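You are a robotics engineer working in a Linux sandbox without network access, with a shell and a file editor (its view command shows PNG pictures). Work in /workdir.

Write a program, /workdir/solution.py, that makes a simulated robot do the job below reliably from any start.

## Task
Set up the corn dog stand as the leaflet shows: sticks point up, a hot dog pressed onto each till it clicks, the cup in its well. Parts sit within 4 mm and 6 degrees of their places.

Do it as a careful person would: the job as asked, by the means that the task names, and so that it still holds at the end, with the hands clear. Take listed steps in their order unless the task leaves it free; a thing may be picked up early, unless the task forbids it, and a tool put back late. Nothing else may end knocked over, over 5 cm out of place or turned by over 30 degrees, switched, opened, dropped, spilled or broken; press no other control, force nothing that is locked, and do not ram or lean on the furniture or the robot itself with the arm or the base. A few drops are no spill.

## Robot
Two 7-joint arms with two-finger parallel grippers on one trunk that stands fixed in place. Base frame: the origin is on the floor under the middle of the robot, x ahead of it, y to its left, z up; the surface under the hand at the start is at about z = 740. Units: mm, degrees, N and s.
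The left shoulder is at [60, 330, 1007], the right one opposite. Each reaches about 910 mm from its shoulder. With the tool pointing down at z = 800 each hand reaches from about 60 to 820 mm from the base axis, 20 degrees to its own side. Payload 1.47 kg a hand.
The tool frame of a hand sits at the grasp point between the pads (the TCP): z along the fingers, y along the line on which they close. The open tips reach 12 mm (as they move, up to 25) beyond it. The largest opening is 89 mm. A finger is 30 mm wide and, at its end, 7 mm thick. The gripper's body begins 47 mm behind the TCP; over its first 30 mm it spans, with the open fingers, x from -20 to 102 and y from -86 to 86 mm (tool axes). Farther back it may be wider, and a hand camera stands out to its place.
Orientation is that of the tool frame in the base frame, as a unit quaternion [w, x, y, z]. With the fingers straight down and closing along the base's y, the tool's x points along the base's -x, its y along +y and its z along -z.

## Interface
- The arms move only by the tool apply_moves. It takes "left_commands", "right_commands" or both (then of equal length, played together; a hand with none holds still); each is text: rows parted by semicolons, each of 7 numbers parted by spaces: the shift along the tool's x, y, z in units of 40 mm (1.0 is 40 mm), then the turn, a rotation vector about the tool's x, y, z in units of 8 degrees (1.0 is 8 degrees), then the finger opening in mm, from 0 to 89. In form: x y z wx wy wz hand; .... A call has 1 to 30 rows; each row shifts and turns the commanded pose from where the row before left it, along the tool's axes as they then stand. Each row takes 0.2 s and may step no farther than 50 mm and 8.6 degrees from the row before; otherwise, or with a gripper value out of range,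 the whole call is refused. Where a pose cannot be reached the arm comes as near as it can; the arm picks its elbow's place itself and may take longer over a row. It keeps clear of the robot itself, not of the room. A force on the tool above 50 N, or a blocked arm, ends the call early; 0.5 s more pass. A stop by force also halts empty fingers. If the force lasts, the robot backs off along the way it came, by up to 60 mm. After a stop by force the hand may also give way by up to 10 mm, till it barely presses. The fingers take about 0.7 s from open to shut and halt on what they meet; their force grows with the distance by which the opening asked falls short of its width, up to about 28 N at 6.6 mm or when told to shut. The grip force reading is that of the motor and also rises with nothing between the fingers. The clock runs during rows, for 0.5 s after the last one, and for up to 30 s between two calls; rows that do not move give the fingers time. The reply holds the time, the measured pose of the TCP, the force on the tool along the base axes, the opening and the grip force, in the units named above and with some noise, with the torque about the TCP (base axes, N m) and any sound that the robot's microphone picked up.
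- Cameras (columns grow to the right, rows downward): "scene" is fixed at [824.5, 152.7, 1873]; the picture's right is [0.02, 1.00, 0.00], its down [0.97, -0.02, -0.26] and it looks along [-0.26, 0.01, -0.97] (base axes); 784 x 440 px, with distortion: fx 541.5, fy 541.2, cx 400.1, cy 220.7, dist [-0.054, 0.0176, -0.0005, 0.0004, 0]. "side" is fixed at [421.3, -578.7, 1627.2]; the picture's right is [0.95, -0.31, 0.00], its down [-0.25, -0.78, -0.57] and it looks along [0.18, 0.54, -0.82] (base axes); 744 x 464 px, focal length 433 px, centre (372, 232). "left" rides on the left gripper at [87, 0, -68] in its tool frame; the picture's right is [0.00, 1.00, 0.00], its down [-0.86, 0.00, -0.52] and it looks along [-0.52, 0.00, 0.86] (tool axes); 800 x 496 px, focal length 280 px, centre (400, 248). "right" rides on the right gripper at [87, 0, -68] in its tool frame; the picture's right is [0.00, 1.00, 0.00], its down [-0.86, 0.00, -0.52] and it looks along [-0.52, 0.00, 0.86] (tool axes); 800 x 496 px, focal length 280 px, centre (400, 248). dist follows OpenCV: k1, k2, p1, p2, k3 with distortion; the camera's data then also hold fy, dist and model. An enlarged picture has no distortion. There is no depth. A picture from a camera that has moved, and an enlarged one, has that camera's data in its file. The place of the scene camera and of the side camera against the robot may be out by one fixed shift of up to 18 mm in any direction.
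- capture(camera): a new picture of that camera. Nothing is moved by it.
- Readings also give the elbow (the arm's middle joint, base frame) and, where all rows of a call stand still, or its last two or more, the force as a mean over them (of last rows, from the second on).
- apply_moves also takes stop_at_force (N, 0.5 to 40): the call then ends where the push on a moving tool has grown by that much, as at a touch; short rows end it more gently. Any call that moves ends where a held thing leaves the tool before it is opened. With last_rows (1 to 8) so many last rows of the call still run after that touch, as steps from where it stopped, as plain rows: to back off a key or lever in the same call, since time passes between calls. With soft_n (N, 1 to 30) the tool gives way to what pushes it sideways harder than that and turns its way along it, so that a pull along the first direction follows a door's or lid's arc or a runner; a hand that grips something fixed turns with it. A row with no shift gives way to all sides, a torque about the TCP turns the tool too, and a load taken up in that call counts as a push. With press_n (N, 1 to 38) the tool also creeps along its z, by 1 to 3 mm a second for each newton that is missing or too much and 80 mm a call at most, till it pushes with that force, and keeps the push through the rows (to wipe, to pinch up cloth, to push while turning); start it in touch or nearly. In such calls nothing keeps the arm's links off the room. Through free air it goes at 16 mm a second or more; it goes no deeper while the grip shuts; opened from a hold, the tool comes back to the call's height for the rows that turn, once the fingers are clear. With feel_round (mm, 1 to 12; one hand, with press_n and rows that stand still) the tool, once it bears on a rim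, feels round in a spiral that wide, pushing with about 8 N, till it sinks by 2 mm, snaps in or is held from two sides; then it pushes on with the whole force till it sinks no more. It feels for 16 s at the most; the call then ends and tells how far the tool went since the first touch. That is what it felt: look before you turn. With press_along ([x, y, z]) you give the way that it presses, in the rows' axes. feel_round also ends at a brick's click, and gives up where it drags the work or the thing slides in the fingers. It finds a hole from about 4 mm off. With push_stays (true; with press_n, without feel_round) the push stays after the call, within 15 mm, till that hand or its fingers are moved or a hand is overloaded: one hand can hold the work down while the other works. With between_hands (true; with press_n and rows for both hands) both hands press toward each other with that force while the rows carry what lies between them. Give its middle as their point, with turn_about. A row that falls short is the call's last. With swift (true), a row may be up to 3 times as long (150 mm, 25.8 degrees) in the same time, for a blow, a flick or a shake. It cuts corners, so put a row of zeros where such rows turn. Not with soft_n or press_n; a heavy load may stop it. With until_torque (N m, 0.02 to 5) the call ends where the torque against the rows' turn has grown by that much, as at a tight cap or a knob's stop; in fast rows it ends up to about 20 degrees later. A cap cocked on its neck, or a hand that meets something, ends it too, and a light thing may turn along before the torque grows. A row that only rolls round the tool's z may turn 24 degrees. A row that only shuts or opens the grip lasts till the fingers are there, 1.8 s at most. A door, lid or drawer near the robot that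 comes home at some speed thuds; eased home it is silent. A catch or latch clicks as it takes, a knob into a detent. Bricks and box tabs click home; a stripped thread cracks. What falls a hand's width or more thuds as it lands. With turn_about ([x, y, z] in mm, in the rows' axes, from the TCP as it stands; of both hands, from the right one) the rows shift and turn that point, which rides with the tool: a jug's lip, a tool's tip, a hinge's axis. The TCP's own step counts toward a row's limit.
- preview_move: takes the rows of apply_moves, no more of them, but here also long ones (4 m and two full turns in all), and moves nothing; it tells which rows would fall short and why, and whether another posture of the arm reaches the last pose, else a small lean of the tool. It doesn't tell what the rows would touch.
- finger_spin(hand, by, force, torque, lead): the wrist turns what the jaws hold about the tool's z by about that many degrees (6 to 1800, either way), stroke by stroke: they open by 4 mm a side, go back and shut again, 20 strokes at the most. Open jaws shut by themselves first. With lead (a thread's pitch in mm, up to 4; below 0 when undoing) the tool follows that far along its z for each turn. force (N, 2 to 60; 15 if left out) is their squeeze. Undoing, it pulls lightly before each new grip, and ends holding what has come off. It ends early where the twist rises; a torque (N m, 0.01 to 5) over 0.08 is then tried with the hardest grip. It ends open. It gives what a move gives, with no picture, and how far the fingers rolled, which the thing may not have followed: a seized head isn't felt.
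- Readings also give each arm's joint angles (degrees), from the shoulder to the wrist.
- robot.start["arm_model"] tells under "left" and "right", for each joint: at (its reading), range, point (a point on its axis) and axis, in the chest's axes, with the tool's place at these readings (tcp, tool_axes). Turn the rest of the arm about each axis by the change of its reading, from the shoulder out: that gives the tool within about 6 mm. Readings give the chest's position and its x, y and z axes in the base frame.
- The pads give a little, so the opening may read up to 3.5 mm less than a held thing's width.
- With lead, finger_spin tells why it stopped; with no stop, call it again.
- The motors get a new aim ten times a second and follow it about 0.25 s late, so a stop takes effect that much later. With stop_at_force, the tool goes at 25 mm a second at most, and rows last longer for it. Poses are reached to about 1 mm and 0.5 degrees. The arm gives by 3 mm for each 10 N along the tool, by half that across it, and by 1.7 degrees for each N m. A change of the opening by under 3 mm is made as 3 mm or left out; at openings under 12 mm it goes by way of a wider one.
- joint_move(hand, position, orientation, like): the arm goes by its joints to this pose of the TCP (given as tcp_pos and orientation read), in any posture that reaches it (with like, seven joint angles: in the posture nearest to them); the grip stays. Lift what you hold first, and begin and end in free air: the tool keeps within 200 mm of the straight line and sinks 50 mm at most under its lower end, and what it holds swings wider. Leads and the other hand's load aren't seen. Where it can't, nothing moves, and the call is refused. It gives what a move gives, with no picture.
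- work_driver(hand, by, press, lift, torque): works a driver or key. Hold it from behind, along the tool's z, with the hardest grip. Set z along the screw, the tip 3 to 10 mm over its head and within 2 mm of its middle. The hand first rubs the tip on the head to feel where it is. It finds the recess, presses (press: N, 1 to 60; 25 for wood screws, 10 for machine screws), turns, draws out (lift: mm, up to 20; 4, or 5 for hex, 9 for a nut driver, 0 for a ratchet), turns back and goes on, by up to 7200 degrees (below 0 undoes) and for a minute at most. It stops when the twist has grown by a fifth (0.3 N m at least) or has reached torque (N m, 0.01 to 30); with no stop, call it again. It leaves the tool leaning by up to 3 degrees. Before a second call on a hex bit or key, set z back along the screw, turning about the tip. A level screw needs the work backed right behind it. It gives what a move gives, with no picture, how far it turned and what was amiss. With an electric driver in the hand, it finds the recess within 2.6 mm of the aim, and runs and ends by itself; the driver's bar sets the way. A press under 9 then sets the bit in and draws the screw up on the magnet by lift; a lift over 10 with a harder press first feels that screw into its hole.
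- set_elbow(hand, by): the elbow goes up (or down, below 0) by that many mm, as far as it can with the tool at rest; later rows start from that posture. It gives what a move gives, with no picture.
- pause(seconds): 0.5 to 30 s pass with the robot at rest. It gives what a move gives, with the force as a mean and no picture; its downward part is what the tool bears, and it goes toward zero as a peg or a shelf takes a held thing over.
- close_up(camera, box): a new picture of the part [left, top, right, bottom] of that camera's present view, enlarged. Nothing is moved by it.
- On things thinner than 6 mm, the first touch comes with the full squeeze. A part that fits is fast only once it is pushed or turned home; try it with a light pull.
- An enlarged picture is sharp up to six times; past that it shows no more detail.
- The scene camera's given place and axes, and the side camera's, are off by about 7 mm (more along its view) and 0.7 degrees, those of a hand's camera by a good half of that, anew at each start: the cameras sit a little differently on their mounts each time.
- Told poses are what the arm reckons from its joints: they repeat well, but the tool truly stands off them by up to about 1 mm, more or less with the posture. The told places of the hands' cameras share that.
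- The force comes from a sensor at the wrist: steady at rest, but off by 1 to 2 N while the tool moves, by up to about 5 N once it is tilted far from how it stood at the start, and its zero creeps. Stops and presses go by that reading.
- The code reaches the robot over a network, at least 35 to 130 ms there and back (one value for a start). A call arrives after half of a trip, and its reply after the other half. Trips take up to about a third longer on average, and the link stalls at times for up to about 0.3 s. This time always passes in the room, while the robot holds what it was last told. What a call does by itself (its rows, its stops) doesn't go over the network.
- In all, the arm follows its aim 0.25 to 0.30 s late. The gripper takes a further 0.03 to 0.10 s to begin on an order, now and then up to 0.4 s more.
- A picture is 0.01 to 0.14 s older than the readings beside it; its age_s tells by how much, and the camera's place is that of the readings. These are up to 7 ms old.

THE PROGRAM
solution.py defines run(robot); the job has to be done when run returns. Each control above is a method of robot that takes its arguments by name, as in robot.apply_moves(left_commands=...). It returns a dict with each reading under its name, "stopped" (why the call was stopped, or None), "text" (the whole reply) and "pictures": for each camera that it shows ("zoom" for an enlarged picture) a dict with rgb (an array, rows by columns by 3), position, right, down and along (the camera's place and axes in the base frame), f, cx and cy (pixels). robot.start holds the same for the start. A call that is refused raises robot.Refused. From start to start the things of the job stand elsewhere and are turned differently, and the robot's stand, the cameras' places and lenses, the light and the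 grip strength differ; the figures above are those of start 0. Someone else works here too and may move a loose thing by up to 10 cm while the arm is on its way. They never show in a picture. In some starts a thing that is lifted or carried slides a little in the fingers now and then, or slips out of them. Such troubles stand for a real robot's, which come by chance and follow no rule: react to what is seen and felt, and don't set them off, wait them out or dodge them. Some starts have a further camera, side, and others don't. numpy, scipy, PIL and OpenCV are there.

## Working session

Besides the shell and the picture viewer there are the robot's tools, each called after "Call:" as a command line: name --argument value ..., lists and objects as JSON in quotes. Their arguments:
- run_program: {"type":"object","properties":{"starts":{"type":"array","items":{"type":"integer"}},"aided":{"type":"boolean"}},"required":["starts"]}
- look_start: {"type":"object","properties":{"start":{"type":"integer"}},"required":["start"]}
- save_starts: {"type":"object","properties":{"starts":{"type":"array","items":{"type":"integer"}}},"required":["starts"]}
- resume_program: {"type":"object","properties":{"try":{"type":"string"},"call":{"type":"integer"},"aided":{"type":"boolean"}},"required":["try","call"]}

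Start 0 reads:
time: 0.0
left_tcp_pos: [338.8, 617.6, 1010.0]
left_orientation: [0.0, 0.0, 1.0, 0.0]
left_force: [0.0, 0.0, 0.0]
left_ft_torque: [0.0, 0.0, 0.0]
left_width: 88.7
left_grasp_force: 0.0
left_joint angles: [-42.4, -14.7, -3.1, 125.1, -0.8, 69.5, 134.9]
left_elbow: [40.9, 315.8, 1303.8]
right_tcp_pos: [442.0, -136.9, 1002.4]
right_orientation: [0.0, 0.001, 1.0, 0.0]
right_force: [0.0, 0.0, 0.0]
right_ft_torque: [0.0, 0.0, 0.0]
right_width: 88.7
right_grasp_force: 0.0
right_joint angles: [63.9, -11.3, -34.5, 120.9, -6.8, 68.5, -147.4]
right_elbow: [80.0, -356.0, 1302.9]
chest position: [0.1, -0.0, 1007.0]
chest axes: [[1.0, 0.0, 0.0], [0.0, 1.0, 0.0], [0.0, 0.0, 1.0]]
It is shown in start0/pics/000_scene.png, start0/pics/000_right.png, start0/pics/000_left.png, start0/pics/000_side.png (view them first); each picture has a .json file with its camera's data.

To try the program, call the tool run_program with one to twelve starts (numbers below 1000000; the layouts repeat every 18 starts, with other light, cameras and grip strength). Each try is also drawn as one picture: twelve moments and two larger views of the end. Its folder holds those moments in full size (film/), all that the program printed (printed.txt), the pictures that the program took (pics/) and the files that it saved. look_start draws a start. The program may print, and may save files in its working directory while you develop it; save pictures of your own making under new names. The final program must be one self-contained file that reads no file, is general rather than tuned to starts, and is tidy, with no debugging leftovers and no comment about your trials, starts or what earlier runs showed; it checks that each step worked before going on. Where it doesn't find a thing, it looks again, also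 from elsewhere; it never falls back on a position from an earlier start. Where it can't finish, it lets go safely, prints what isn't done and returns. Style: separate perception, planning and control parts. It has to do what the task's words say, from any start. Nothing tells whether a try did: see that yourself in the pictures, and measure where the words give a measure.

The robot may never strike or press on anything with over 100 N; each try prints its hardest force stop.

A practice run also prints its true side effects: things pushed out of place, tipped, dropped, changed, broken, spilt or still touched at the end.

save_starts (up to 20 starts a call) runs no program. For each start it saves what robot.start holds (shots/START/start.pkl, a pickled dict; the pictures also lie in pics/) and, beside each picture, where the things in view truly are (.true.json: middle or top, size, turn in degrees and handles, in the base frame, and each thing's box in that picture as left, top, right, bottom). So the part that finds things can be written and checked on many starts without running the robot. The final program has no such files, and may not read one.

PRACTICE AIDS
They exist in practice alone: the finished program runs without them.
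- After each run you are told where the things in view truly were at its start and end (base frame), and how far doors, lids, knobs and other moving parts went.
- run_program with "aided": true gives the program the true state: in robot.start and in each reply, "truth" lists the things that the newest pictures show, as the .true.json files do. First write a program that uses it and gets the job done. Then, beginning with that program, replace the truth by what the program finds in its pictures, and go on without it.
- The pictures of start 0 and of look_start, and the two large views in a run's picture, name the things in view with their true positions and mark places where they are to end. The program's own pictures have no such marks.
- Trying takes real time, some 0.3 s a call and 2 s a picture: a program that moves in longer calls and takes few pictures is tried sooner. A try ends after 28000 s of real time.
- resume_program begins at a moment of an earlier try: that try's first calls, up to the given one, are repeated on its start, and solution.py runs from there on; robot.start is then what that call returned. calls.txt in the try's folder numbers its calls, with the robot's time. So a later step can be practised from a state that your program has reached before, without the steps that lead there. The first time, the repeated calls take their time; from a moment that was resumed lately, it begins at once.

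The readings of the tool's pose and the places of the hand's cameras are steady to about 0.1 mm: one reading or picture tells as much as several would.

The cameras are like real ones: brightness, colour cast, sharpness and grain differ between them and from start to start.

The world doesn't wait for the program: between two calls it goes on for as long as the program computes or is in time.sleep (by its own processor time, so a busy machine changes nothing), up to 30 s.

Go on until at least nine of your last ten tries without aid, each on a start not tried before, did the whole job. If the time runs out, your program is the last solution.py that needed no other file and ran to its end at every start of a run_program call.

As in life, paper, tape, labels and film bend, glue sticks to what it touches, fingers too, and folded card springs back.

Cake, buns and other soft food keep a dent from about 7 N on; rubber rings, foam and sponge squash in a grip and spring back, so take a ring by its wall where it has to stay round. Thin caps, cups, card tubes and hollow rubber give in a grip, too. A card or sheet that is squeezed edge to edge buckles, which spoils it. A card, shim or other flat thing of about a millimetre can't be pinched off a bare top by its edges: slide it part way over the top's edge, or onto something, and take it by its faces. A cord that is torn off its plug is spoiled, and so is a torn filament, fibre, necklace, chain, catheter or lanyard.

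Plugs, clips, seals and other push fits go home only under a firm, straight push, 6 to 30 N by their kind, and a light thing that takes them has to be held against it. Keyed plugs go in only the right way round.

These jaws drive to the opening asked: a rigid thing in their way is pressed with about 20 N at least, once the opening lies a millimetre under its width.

```bash
cd /workdir; ls -laR . | head -50; for f in start0/pics/*.json; do echo $f; cat $f; echo; done; nproc; free -g; python3 -c "import cv2, numpy, scipy; print(cv2.__version__, numpy.__version__, scipy.__version__)"
```

```text
.:
total 16
drwxr-xr-x  4 agent agent 4096 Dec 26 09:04 .
drwxr-xr-x 22 root  root  4096 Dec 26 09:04 ..
drwxr-xr-x  2 agent agent 4096 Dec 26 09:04 pics
drwxr-xr-x  3 agent agent 4096 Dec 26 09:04 start0

./pics:
total 8
drwxr-xr-x 2 agent agent 4096 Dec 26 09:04 .
drwxr-xr-x 4 agent agent 4096 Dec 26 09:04 ..

./start0:
total 12
drwxr-xr-x 3 agent agent 4096 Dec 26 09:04 .
drwxr-xr-x 4 agent agent 4096 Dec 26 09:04 ..
drwxr-xr-x 2 agent agent 4096 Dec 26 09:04 pics

./start0/pics:
total 1972
drwxr-xr-x 2 agent agent   4096 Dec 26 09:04 .
drwxr-xr-x 3 agent agent   4096 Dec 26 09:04 ..
-rw-r--r-- 1 agent agent    193 Jan  1  1970 000_left.json
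-rw-r--r-- 1 agent agent 500070 Jan  1  1970 000_left.png
-rw-r--r-- 1 agent agent    190 Jan  1  1970 000_right.json
-rw-r--r-- 1 agent agent 548501 Jan  1  1970 000_right.png
-rw-r--r-- 1 agent agent    273 Jan  1  1970 000_scene.json
-rw-r--r-- 1 agent agent 419839 Jan  1  1970 000_scene.png
-rw-r--r-- 1 agent agent    194 Jan  1  1970 000_side.json
-rw-r--r-- 1 agent agent 518967 Jan  1  1970 000_side.png
start0/pics/000_left.json
{"position": [251.8, 616.9, 1077.7], "right": [0.0004, 1.0, 0.0009], "down": [0.8556, -0.0008, 0.5177], "along": [0.5177, 0.0005, -0.8556], "f": 279.9, "cx": 400.0, "cy": 248.0, "age_s": 0.049}
start0/pics/000_right.json
{"position": [355.7, -135.6, 1071.3], "right": [0.0016, 1.0, 0.001], "down": [0.8554, -0.0019, 0.5178], "along": [0.5178, 0.0, -0.8554], "f": 279.9, "cx": 400.0, "cy": 248.0, "age_s": 0.032}
start0/pics/000_scene.json
{"position": [824.5, 152.7, 1873.0], "right": [0.0231, 0.9997, 0.0], "down": [0.9666, -0.0224, -0.2553], "along": [-0.2552, 0.0059, -0.9669], "f": 541.5, "cx": 400.1, "cy": 220.7, "fy": 541.2, "dist": [-0.054, 0.0176, -0.0005, 0.0004, 0], "model": "radial", "age_s": 0.046}
start0/pics/000_side.json
{"position": [421.3, -578.7, 1627.2], "right": [0.9517, -0.307, 0.0], "down": [-0.2518, -0.7804, -0.5723], "along": [0.1757, 0.5447, -0.82], "f": 433.2, "cx": 372.0, "cy": 232.0, "age_s": 0.046}
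2
               total        used        free      shared  buff/cache   available
Mem:               3           0           3           0           0           3
Swap:              0           0           0
4.12.0 2.3.5 1.16.1
```

View /workdir/start0/pics/000_scene.png

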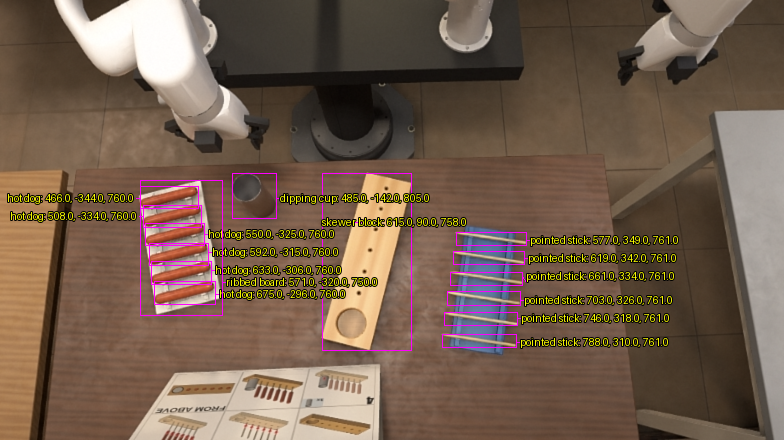

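View /workdir/start0/pics/000_right.png

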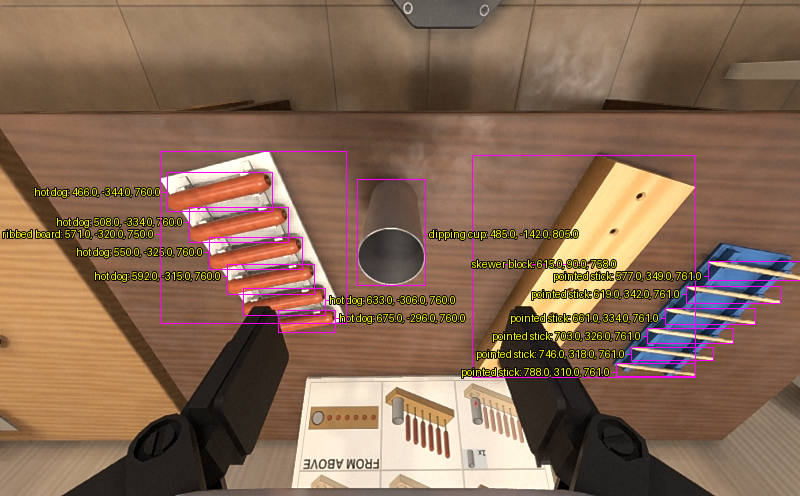

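View /workdir/start0/pics/000_left.png

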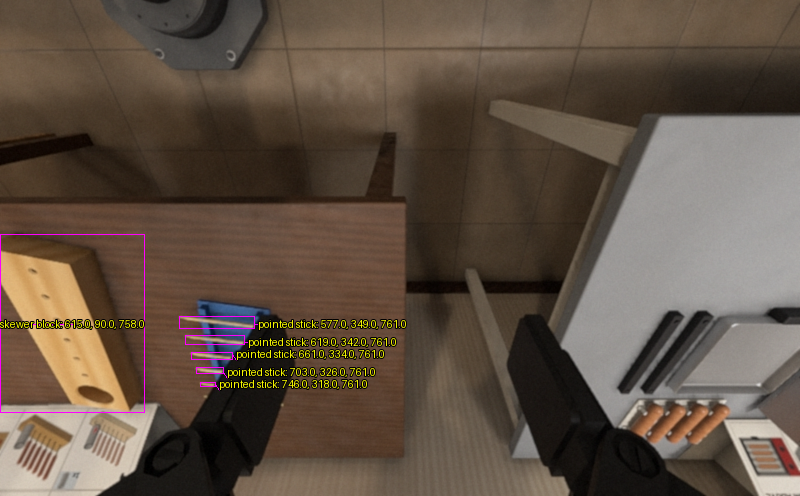

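View /workdir/start0/pics/000_side.png

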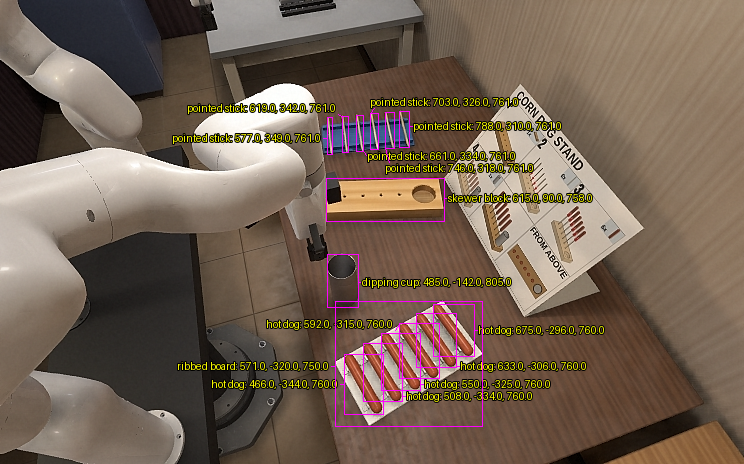

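Call:
save_starts --starts '[0,1,2,3,4,5,6,7,8,9,10,11,12,13,14,15,16,17]'

```text
shots/0: start.pkl, pics/000_scene.true.json, pics/000_right.true.json, pics/000_left.true.json, pics/000_side.true.json
shots/1: start.pkl, pics/000_scene.true.json, pics/000_right.true.json, pics/000_left.true.json, pics/000_side.true.json
shots/2: start.pkl, pics/000_scene.true.json, pics/000_right.true.json, pics/000_left.true.json, pics/000_side.true.json
shots/3: start.pkl, pics/000_scene.true.json, pics/000_right.true.json, pics/000_left.true.json, pics/000_side.true.json
shots/4: start.pkl, pics/000_scene.true.json, pics/000_right.true.json, pics/000_left.true.json, pics/000_side.true.json
shots/5: start.pkl, pics/000_scene.true.json, pics/000_right.true.json, pics/000_left.true.json, pics/000_side.true.json
shots/6: start.pkl, pics/000_scene.true.json, pics/000_right.true.json, pics/000_left.true.json, pics/000_side.true.json
shots/7: start.pkl, pics/000_scene.true.json, pics/000_right.true.json, pics/000_left.true.json, pics/000_side.true.json
shots/8: start.pkl, pics/000_scene.true.json, pics/000_right.true.json, pics/000_left.true.json, pics/000_side.true.json
shots/9: start.pkl, pics/000_scene.true.json, pics/000_right.true.json, pics/000_left.true.json, pics/000_side.true.json
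shots/10: start.pkl, pics/000_scene.true.json, pics/000_right.true.json, pics/000_left.true.json, pics/000_side.true.json
shots/11: start.pkl, pics/000_scene.true.json, pics/000_right.true.json, pics/000_left.true.json, pics/000_side.true.json
shots/12: start.pkl, pics/000_scene.true.json, pics/000_right.true.json, pics/000_left.true.json, pics/000_side.true.json
shots/13: start.pkl, pics/000_scene.true.json, pics/000_right.true.json, pics/000_left.true.json, pics/000_side.true.json
shots/14: start.pkl, pics/000_scene.true.json, pics/000_right.true.json, pics/000_left.true.json, pics/000_side.true.json
shots/15: start.pkl, pics/000_scene.true.json, pics/000_right.true.json, pics/000_left.true.json, pics/000_side.true.json
shots/16: start.pkl, pics/000_scene.true.json, pics/000_right.true.json, pics/000_left.true.json, pics/000_side.true.json
shots/17: start.pkl, pics/000_scene.true.json, pics/000_right.true.json, pics/000_left.true.json, pics/000_side.true.json
```

```bash
cd /workdir; ls -R shots/0 shots/1; cat shots/0/pics/000_scene.true.json; echo; python3 -c "
import pickle
s=pickle.load(open('shots/0/start.pkl','rb'))
for k,v in s.items():
    if k=='pictures':
        for c,p in v.items(): print(c,{a:(b if a!='rgb' else b.shape) for a,b in p.items()})
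    else: print(k,repr(v))
"
```

```text
shots/0:
pics
start.pkl

shots/0/pics:
000_left.json
000_left.png
000_left.true.json
000_right.json
000_right.png
000_right.true.json
000_scene.json
000_scene.png
000_scene.true.json
000_side.json
000_side.png
000_side.true.json

shots/1:
pics
start.pkl

shots/1/pics:
000_left.json
000_left.png
000_left.true.json
000_right.json
000_right.png
000_right.true.json
000_scene.json
000_scene.png
000_scene.true.json
000_side.json
000_side.png
000_side.true.json
{"time_s": 0.0, "things": [{"name": "skewer block", "centre": [615.0, 90.0, 758.0], "size": [360.0, 100.0, 36.0], "yaw": -15.0, "tilt": 0, "foot_top_z": [740.0, 776.0], "box": [322, 173, 411, 350]}, {"name": "pointed stick", "centre": [577.0, 349.0, 761.0], "size": [6.0, 6.0, 150.0], "yaw": 170.0, "tilt": 90, "foot_top_z": [758.0, 764.0], "box": [456, 232, 526, 245]}, {"name": "pointed stick", "centre": [619.0, 342.0, 761.0], "size": [6.0, 6.0, 150.0], "yaw": 170.0, "tilt": 90, "foot_top_z": [758.0, 764.0], "box": [453, 251, 524, 264]}, {"name": "pointed stick", "centre": [661.0, 334.0, 761.0], "size": [6.0, 6.0, 150.0], "yaw": 170.0, "tilt": 90, "foot_top_z": [758.0, 764.0], "box": [450, 272, 522, 285]}, {"name": "pointed stick", "centre": [703.0, 326.0, 761.0], "size": [6.0, 6.0, 150.0], "yaw": 170.0, "tilt": 90, "foot_top_z": [758.0, 764.0], "box": [447, 291, 520, 305]}, {"name": "pointed stick", "centre": [746.0, 318.0, 761.0], "size": [6.0, 6.0, 150.0], "yaw": 170.0, "tilt": 90, "foot_top_z": [758.0, 764.0], "box": [444, 312, 517, 325]}, {"name": "pointed stick", "centre": [788.0, 310.0, 761.0], "size": [6.0, 6.0, 150.0], "yaw": 170.0, "tilt": 90, "foot_top_z": [758.0, 764.0], "box": [442, 334, 516, 347]}, {"name": "dipping cup", "centre": [485.0, -142.0, 805.0], "size": [58.0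, 58.0, 130.0], "yaw": 123.0, "tilt": 0, "foot_top_z": [740.0, 870.0], "box": [232, 173, 276, 218]}, {"name": "hot dog", "centre": [466.0, -344.0, 760.0], "size": [21.0, 22.0, 125.0], "yaw": -165.0, "tilt": 90, "foot_top_z": [750.0, 771.0], "box": [140, 186, 198, 208]}, {"name": "hot dog", "centre": [508.0, -334.0, 760.0], "size": [21.0, 22.0, 125.0], "yaw": -165.0, "tilt": 90, "foot_top_z": [750.0, 771.0], "box": [143, 205, 201, 227]}, {"name": "hot dog", "centre": [550.0, -325.0, 760.0], "size": [21.0, 22.0, 125.0], "yaw": -165.0, "tilt": 90, "foot_top_z": [750.0, 771.0], "box": [145, 223, 204, 245]}, {"name": "hot dog", "centre": [592.0, -315.0, 760.0], "size": [21.0, 22.0, 125.0], "yaw": -165.0, "tilt": 90, "foot_top_z": [750.0, 771.0], "box": [149, 243, 208, 265]}, {"name": "hot dog", "centre": [633.0, -306.0, 760.0], "size": [21.0, 22.0, 125.0], "yaw": -165.0, "tilt": 90, "foot_top_z": [750.0, 771.0], "box": [151, 261, 211, 284]}, {"name": "hot dog", "centre": [675.0, -296.0, 760.0], "size": [21.0, 22.0, 125.0], "yaw": -165.0, "tilt": 90, "foot_top_z": [750.0, 771.0], "box": [154, 281, 215, 304]}, {"name": "ribbed board", "centre": [571.0, -320.0, 750.0], "size": [140.0, 270.0, 21.0], "yaw": -77.0, "tilt": 0, "foot_top_z": [740.0, 761.0], "box": [140, 180, 222, 315]}]}
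stopped None
text 'time: 0.0\nleft_tcp_pos: [338.8, 617.6, 1010.0]\nleft_orientation: [0.0, 0.0, 1.0, 0.0]\nleft_force: [0.0, 0.0, 0.0]\nleft_ft_torque: [0.0, 0.0, 0.0]\nleft_width: 88.7\nleft_grasp_force: 0.0\nleft_joint angles: [-42.4, -14.7, -3.1, 125.1, -0.8, 69.5, 134.9]\nleft_elbow: [40.9, 315.8, 1303.8]\nright_tcp_pos: [442.0, -136.9, 1002.4]\nright_orientation: [0.0, 0.001, 1.0, 0.0]\nright_force: [0.0, 0.0, 0.0]\nright_ft_torque: [0.0, 0.0, 0.0]\nright_width: 88.7\nright_grasp_force: 0.0\nright_joint angles: [63.9, -11.3, -34.5, 120.9, -6.8, 68.5, -147.4]\nright_elbow: [80.0, -356.0, 1302.9]\nchest position: [0.1, -0.0, 1007.0]\nchest axes: [[1.0, 0.0, 0.0], [0.0, 1.0, 0.0], [0.0, 0.0, 1.0]]'
time 0.0
left_tcp_pos [338.8, 617.6, 1010.0]
left_orientation [0.0, 0.0, 1.0, 0.0]
left_force [0.0, 0.0, 0.0]
left_ft_torque [0.0, 0.0, 0.0]
left_width 88.7
left_grasp_force 0.0
left_joint angles [-42.4, -14.7, -3.1, 125.1, -0.8, 69.5, 134.9]
left_elbow [40.9, 315.8, 1303.8]
right_tcp_pos [442.0, -136.9, 1002.4]
right_orientation [0.0, 0.001, 1.0, 0.0]
right_force [0.0, 0.0, 0.0]
right_ft_torque [0.0, 0.0, 0.0]
right_width 88.7
right_grasp_force 0.0
right_joint angles [63.9, -11.3, -34.5, 120.9, -6.8, 68.5, -147.4]
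right_elbow [80.0, -356.0, 1302.9]
chest position [0.1, -0.0, 1007.0]
chest axes [[1.0, 0.0, 0.0], [0.0, 1.0, 0.0], [0.0, 0.0, 1.0]]
scene {'position': array([ 824.5,  152.7, 1873. ]), 'right': array([0.0231, 0.9997, 0.    ]), 'down': array([ 0.9666, -0.0224, -0.2553]), 'along': array([-0.2552,  0.0059, -0.9669]), 'f': 541.5, 'cx': 400.1, 'cy': 220.7, 'fy': 541.2, 'dist': array([-0.054 ,  0.0176, -0.0005,  0.0004,  0.    ]), 'model': 'radial', 'age_s': 0.046, 'rgb': (440, 784, 3)}
right {'position': array([ 355.7, -135.6, 1071.3]), 'right': array([0.0016, 1.    , 0.001 ]), 'down': array([ 0.8554, -0.0019,  0.5178]), 'along': array([ 0.5178,  0.    , -0.8554]), 'f': 279.9, 'cx': 400.0, 'cy': 248.0, 'age_s': 0.032, 'rgb': (496, 800, 3)}
left {'position': array([ 251.8,  616.9, 1077.7]), 'right': array([4.e-04, 1.e+00, 9.e-04]), 'down': array([ 8.556e-01, -8.000e-04,  5.177e-01]), 'along': array([ 5.177e-01,  5.000e-04, -8.556e-01]), 'f': 279.9, 'cx': 400.0, 'cy': 248.0, 'age_s': 0.049, 'rgb': (496, 800, 3)}
side {'position': array([ 421.3, -578.7, 1627.2]), 'right': array([ 0.9517, -0.307 ,  0.    ]), 'down': array([-0.2518, -0.7804, -0.5723]), 'along': array([ 0.1757,  0.5447, -0.82  ]), 'f': 433.2, 'cx': 372.0, 'cy': 232.0, 'age_s': 0.046, 'rgb': (464, 744, 3)}
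arm_model {'left': {'at': [-42.42, -14.71, -3.12, 125.14, -0.84, 69.54, 134.87], 'range': [[-175.0, 175.0], [-116.0, 118.0], [-175.0, 175.0], [-3.0, 181.0], [-175.0, 175.0], [-95.0, 178.0], [-175.0, 175.0]], 'point': [[60.0, 330.0, 0.0], [60.0, 330.0, 0.0], [5.1, 279.8, 283.4], [40.6, 316.1, 296.7], [285.3, 563.6, 249.7], [285.3, 563.6, 249.7], [338.9, 617.5, 152.7]], 'axis': [[0.0, 0.0, -1.0], [-0.6745, 0.7383, 0.0], [0.1874, 0.1713, -0.9672], [-0.7124, 0.7017, -0.0138], [-0.661, -0.6641, 0.3493], [-0.7088, 0.7054, 0.0], [-0.0002, -0.0002, 1.0]], 'slides': [False, False, False, False, False, False, False], 'tcp': [338.9, 617.5, 2.9], 'tool_axes': [[-1.0, -0.0001, -0.0002], [-0.0001, 1.0, 0.0002], [0.0002, 0.0002, -1.0]]}, 'right': {'at': [63.94, -11.26, -34.47, 120.89, -6.8, 68.53, -147.44], 'range': [[-175.0, 175.0], [-116.0, 118.0], [-175.0, 175.0], [-3.0, 181.0], [-175.0, 175.0], [-95.0, 178.0], [-175.0, 175.0]], 'point': [[60.0, -330.0, 0.0], [60.0, -330.0, 0.0], [34.9, -381.4, 287.4], [80.2, -356.3, 295.8], [377.8, -177.7, 242.3], [377.8, -177.7, 242.3], [441.9, -136.8, 145.3]], 'axis': [[0.0, 0.0, 1.0], [-0.8983, 0.4393, 0.0], [-0.0857, -0.1754, 0.9808], [-0.4968, 0.8608, 0.1105], [0.7851, 0.5, -0.3654], [-0.5371, 0.8435, 0.0003], [0.0003, 0.0006, -1.0]], 'slides': [False, False, False, False, False, False, False], 'tcp': [442.0, -136.7, -4.5], 'tool_axes': [[-1.0, 0.0013, -0.0003], [0.0013, 1.0, 0.0006], [0.0003, 0.0006, -1.0]]}}
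```

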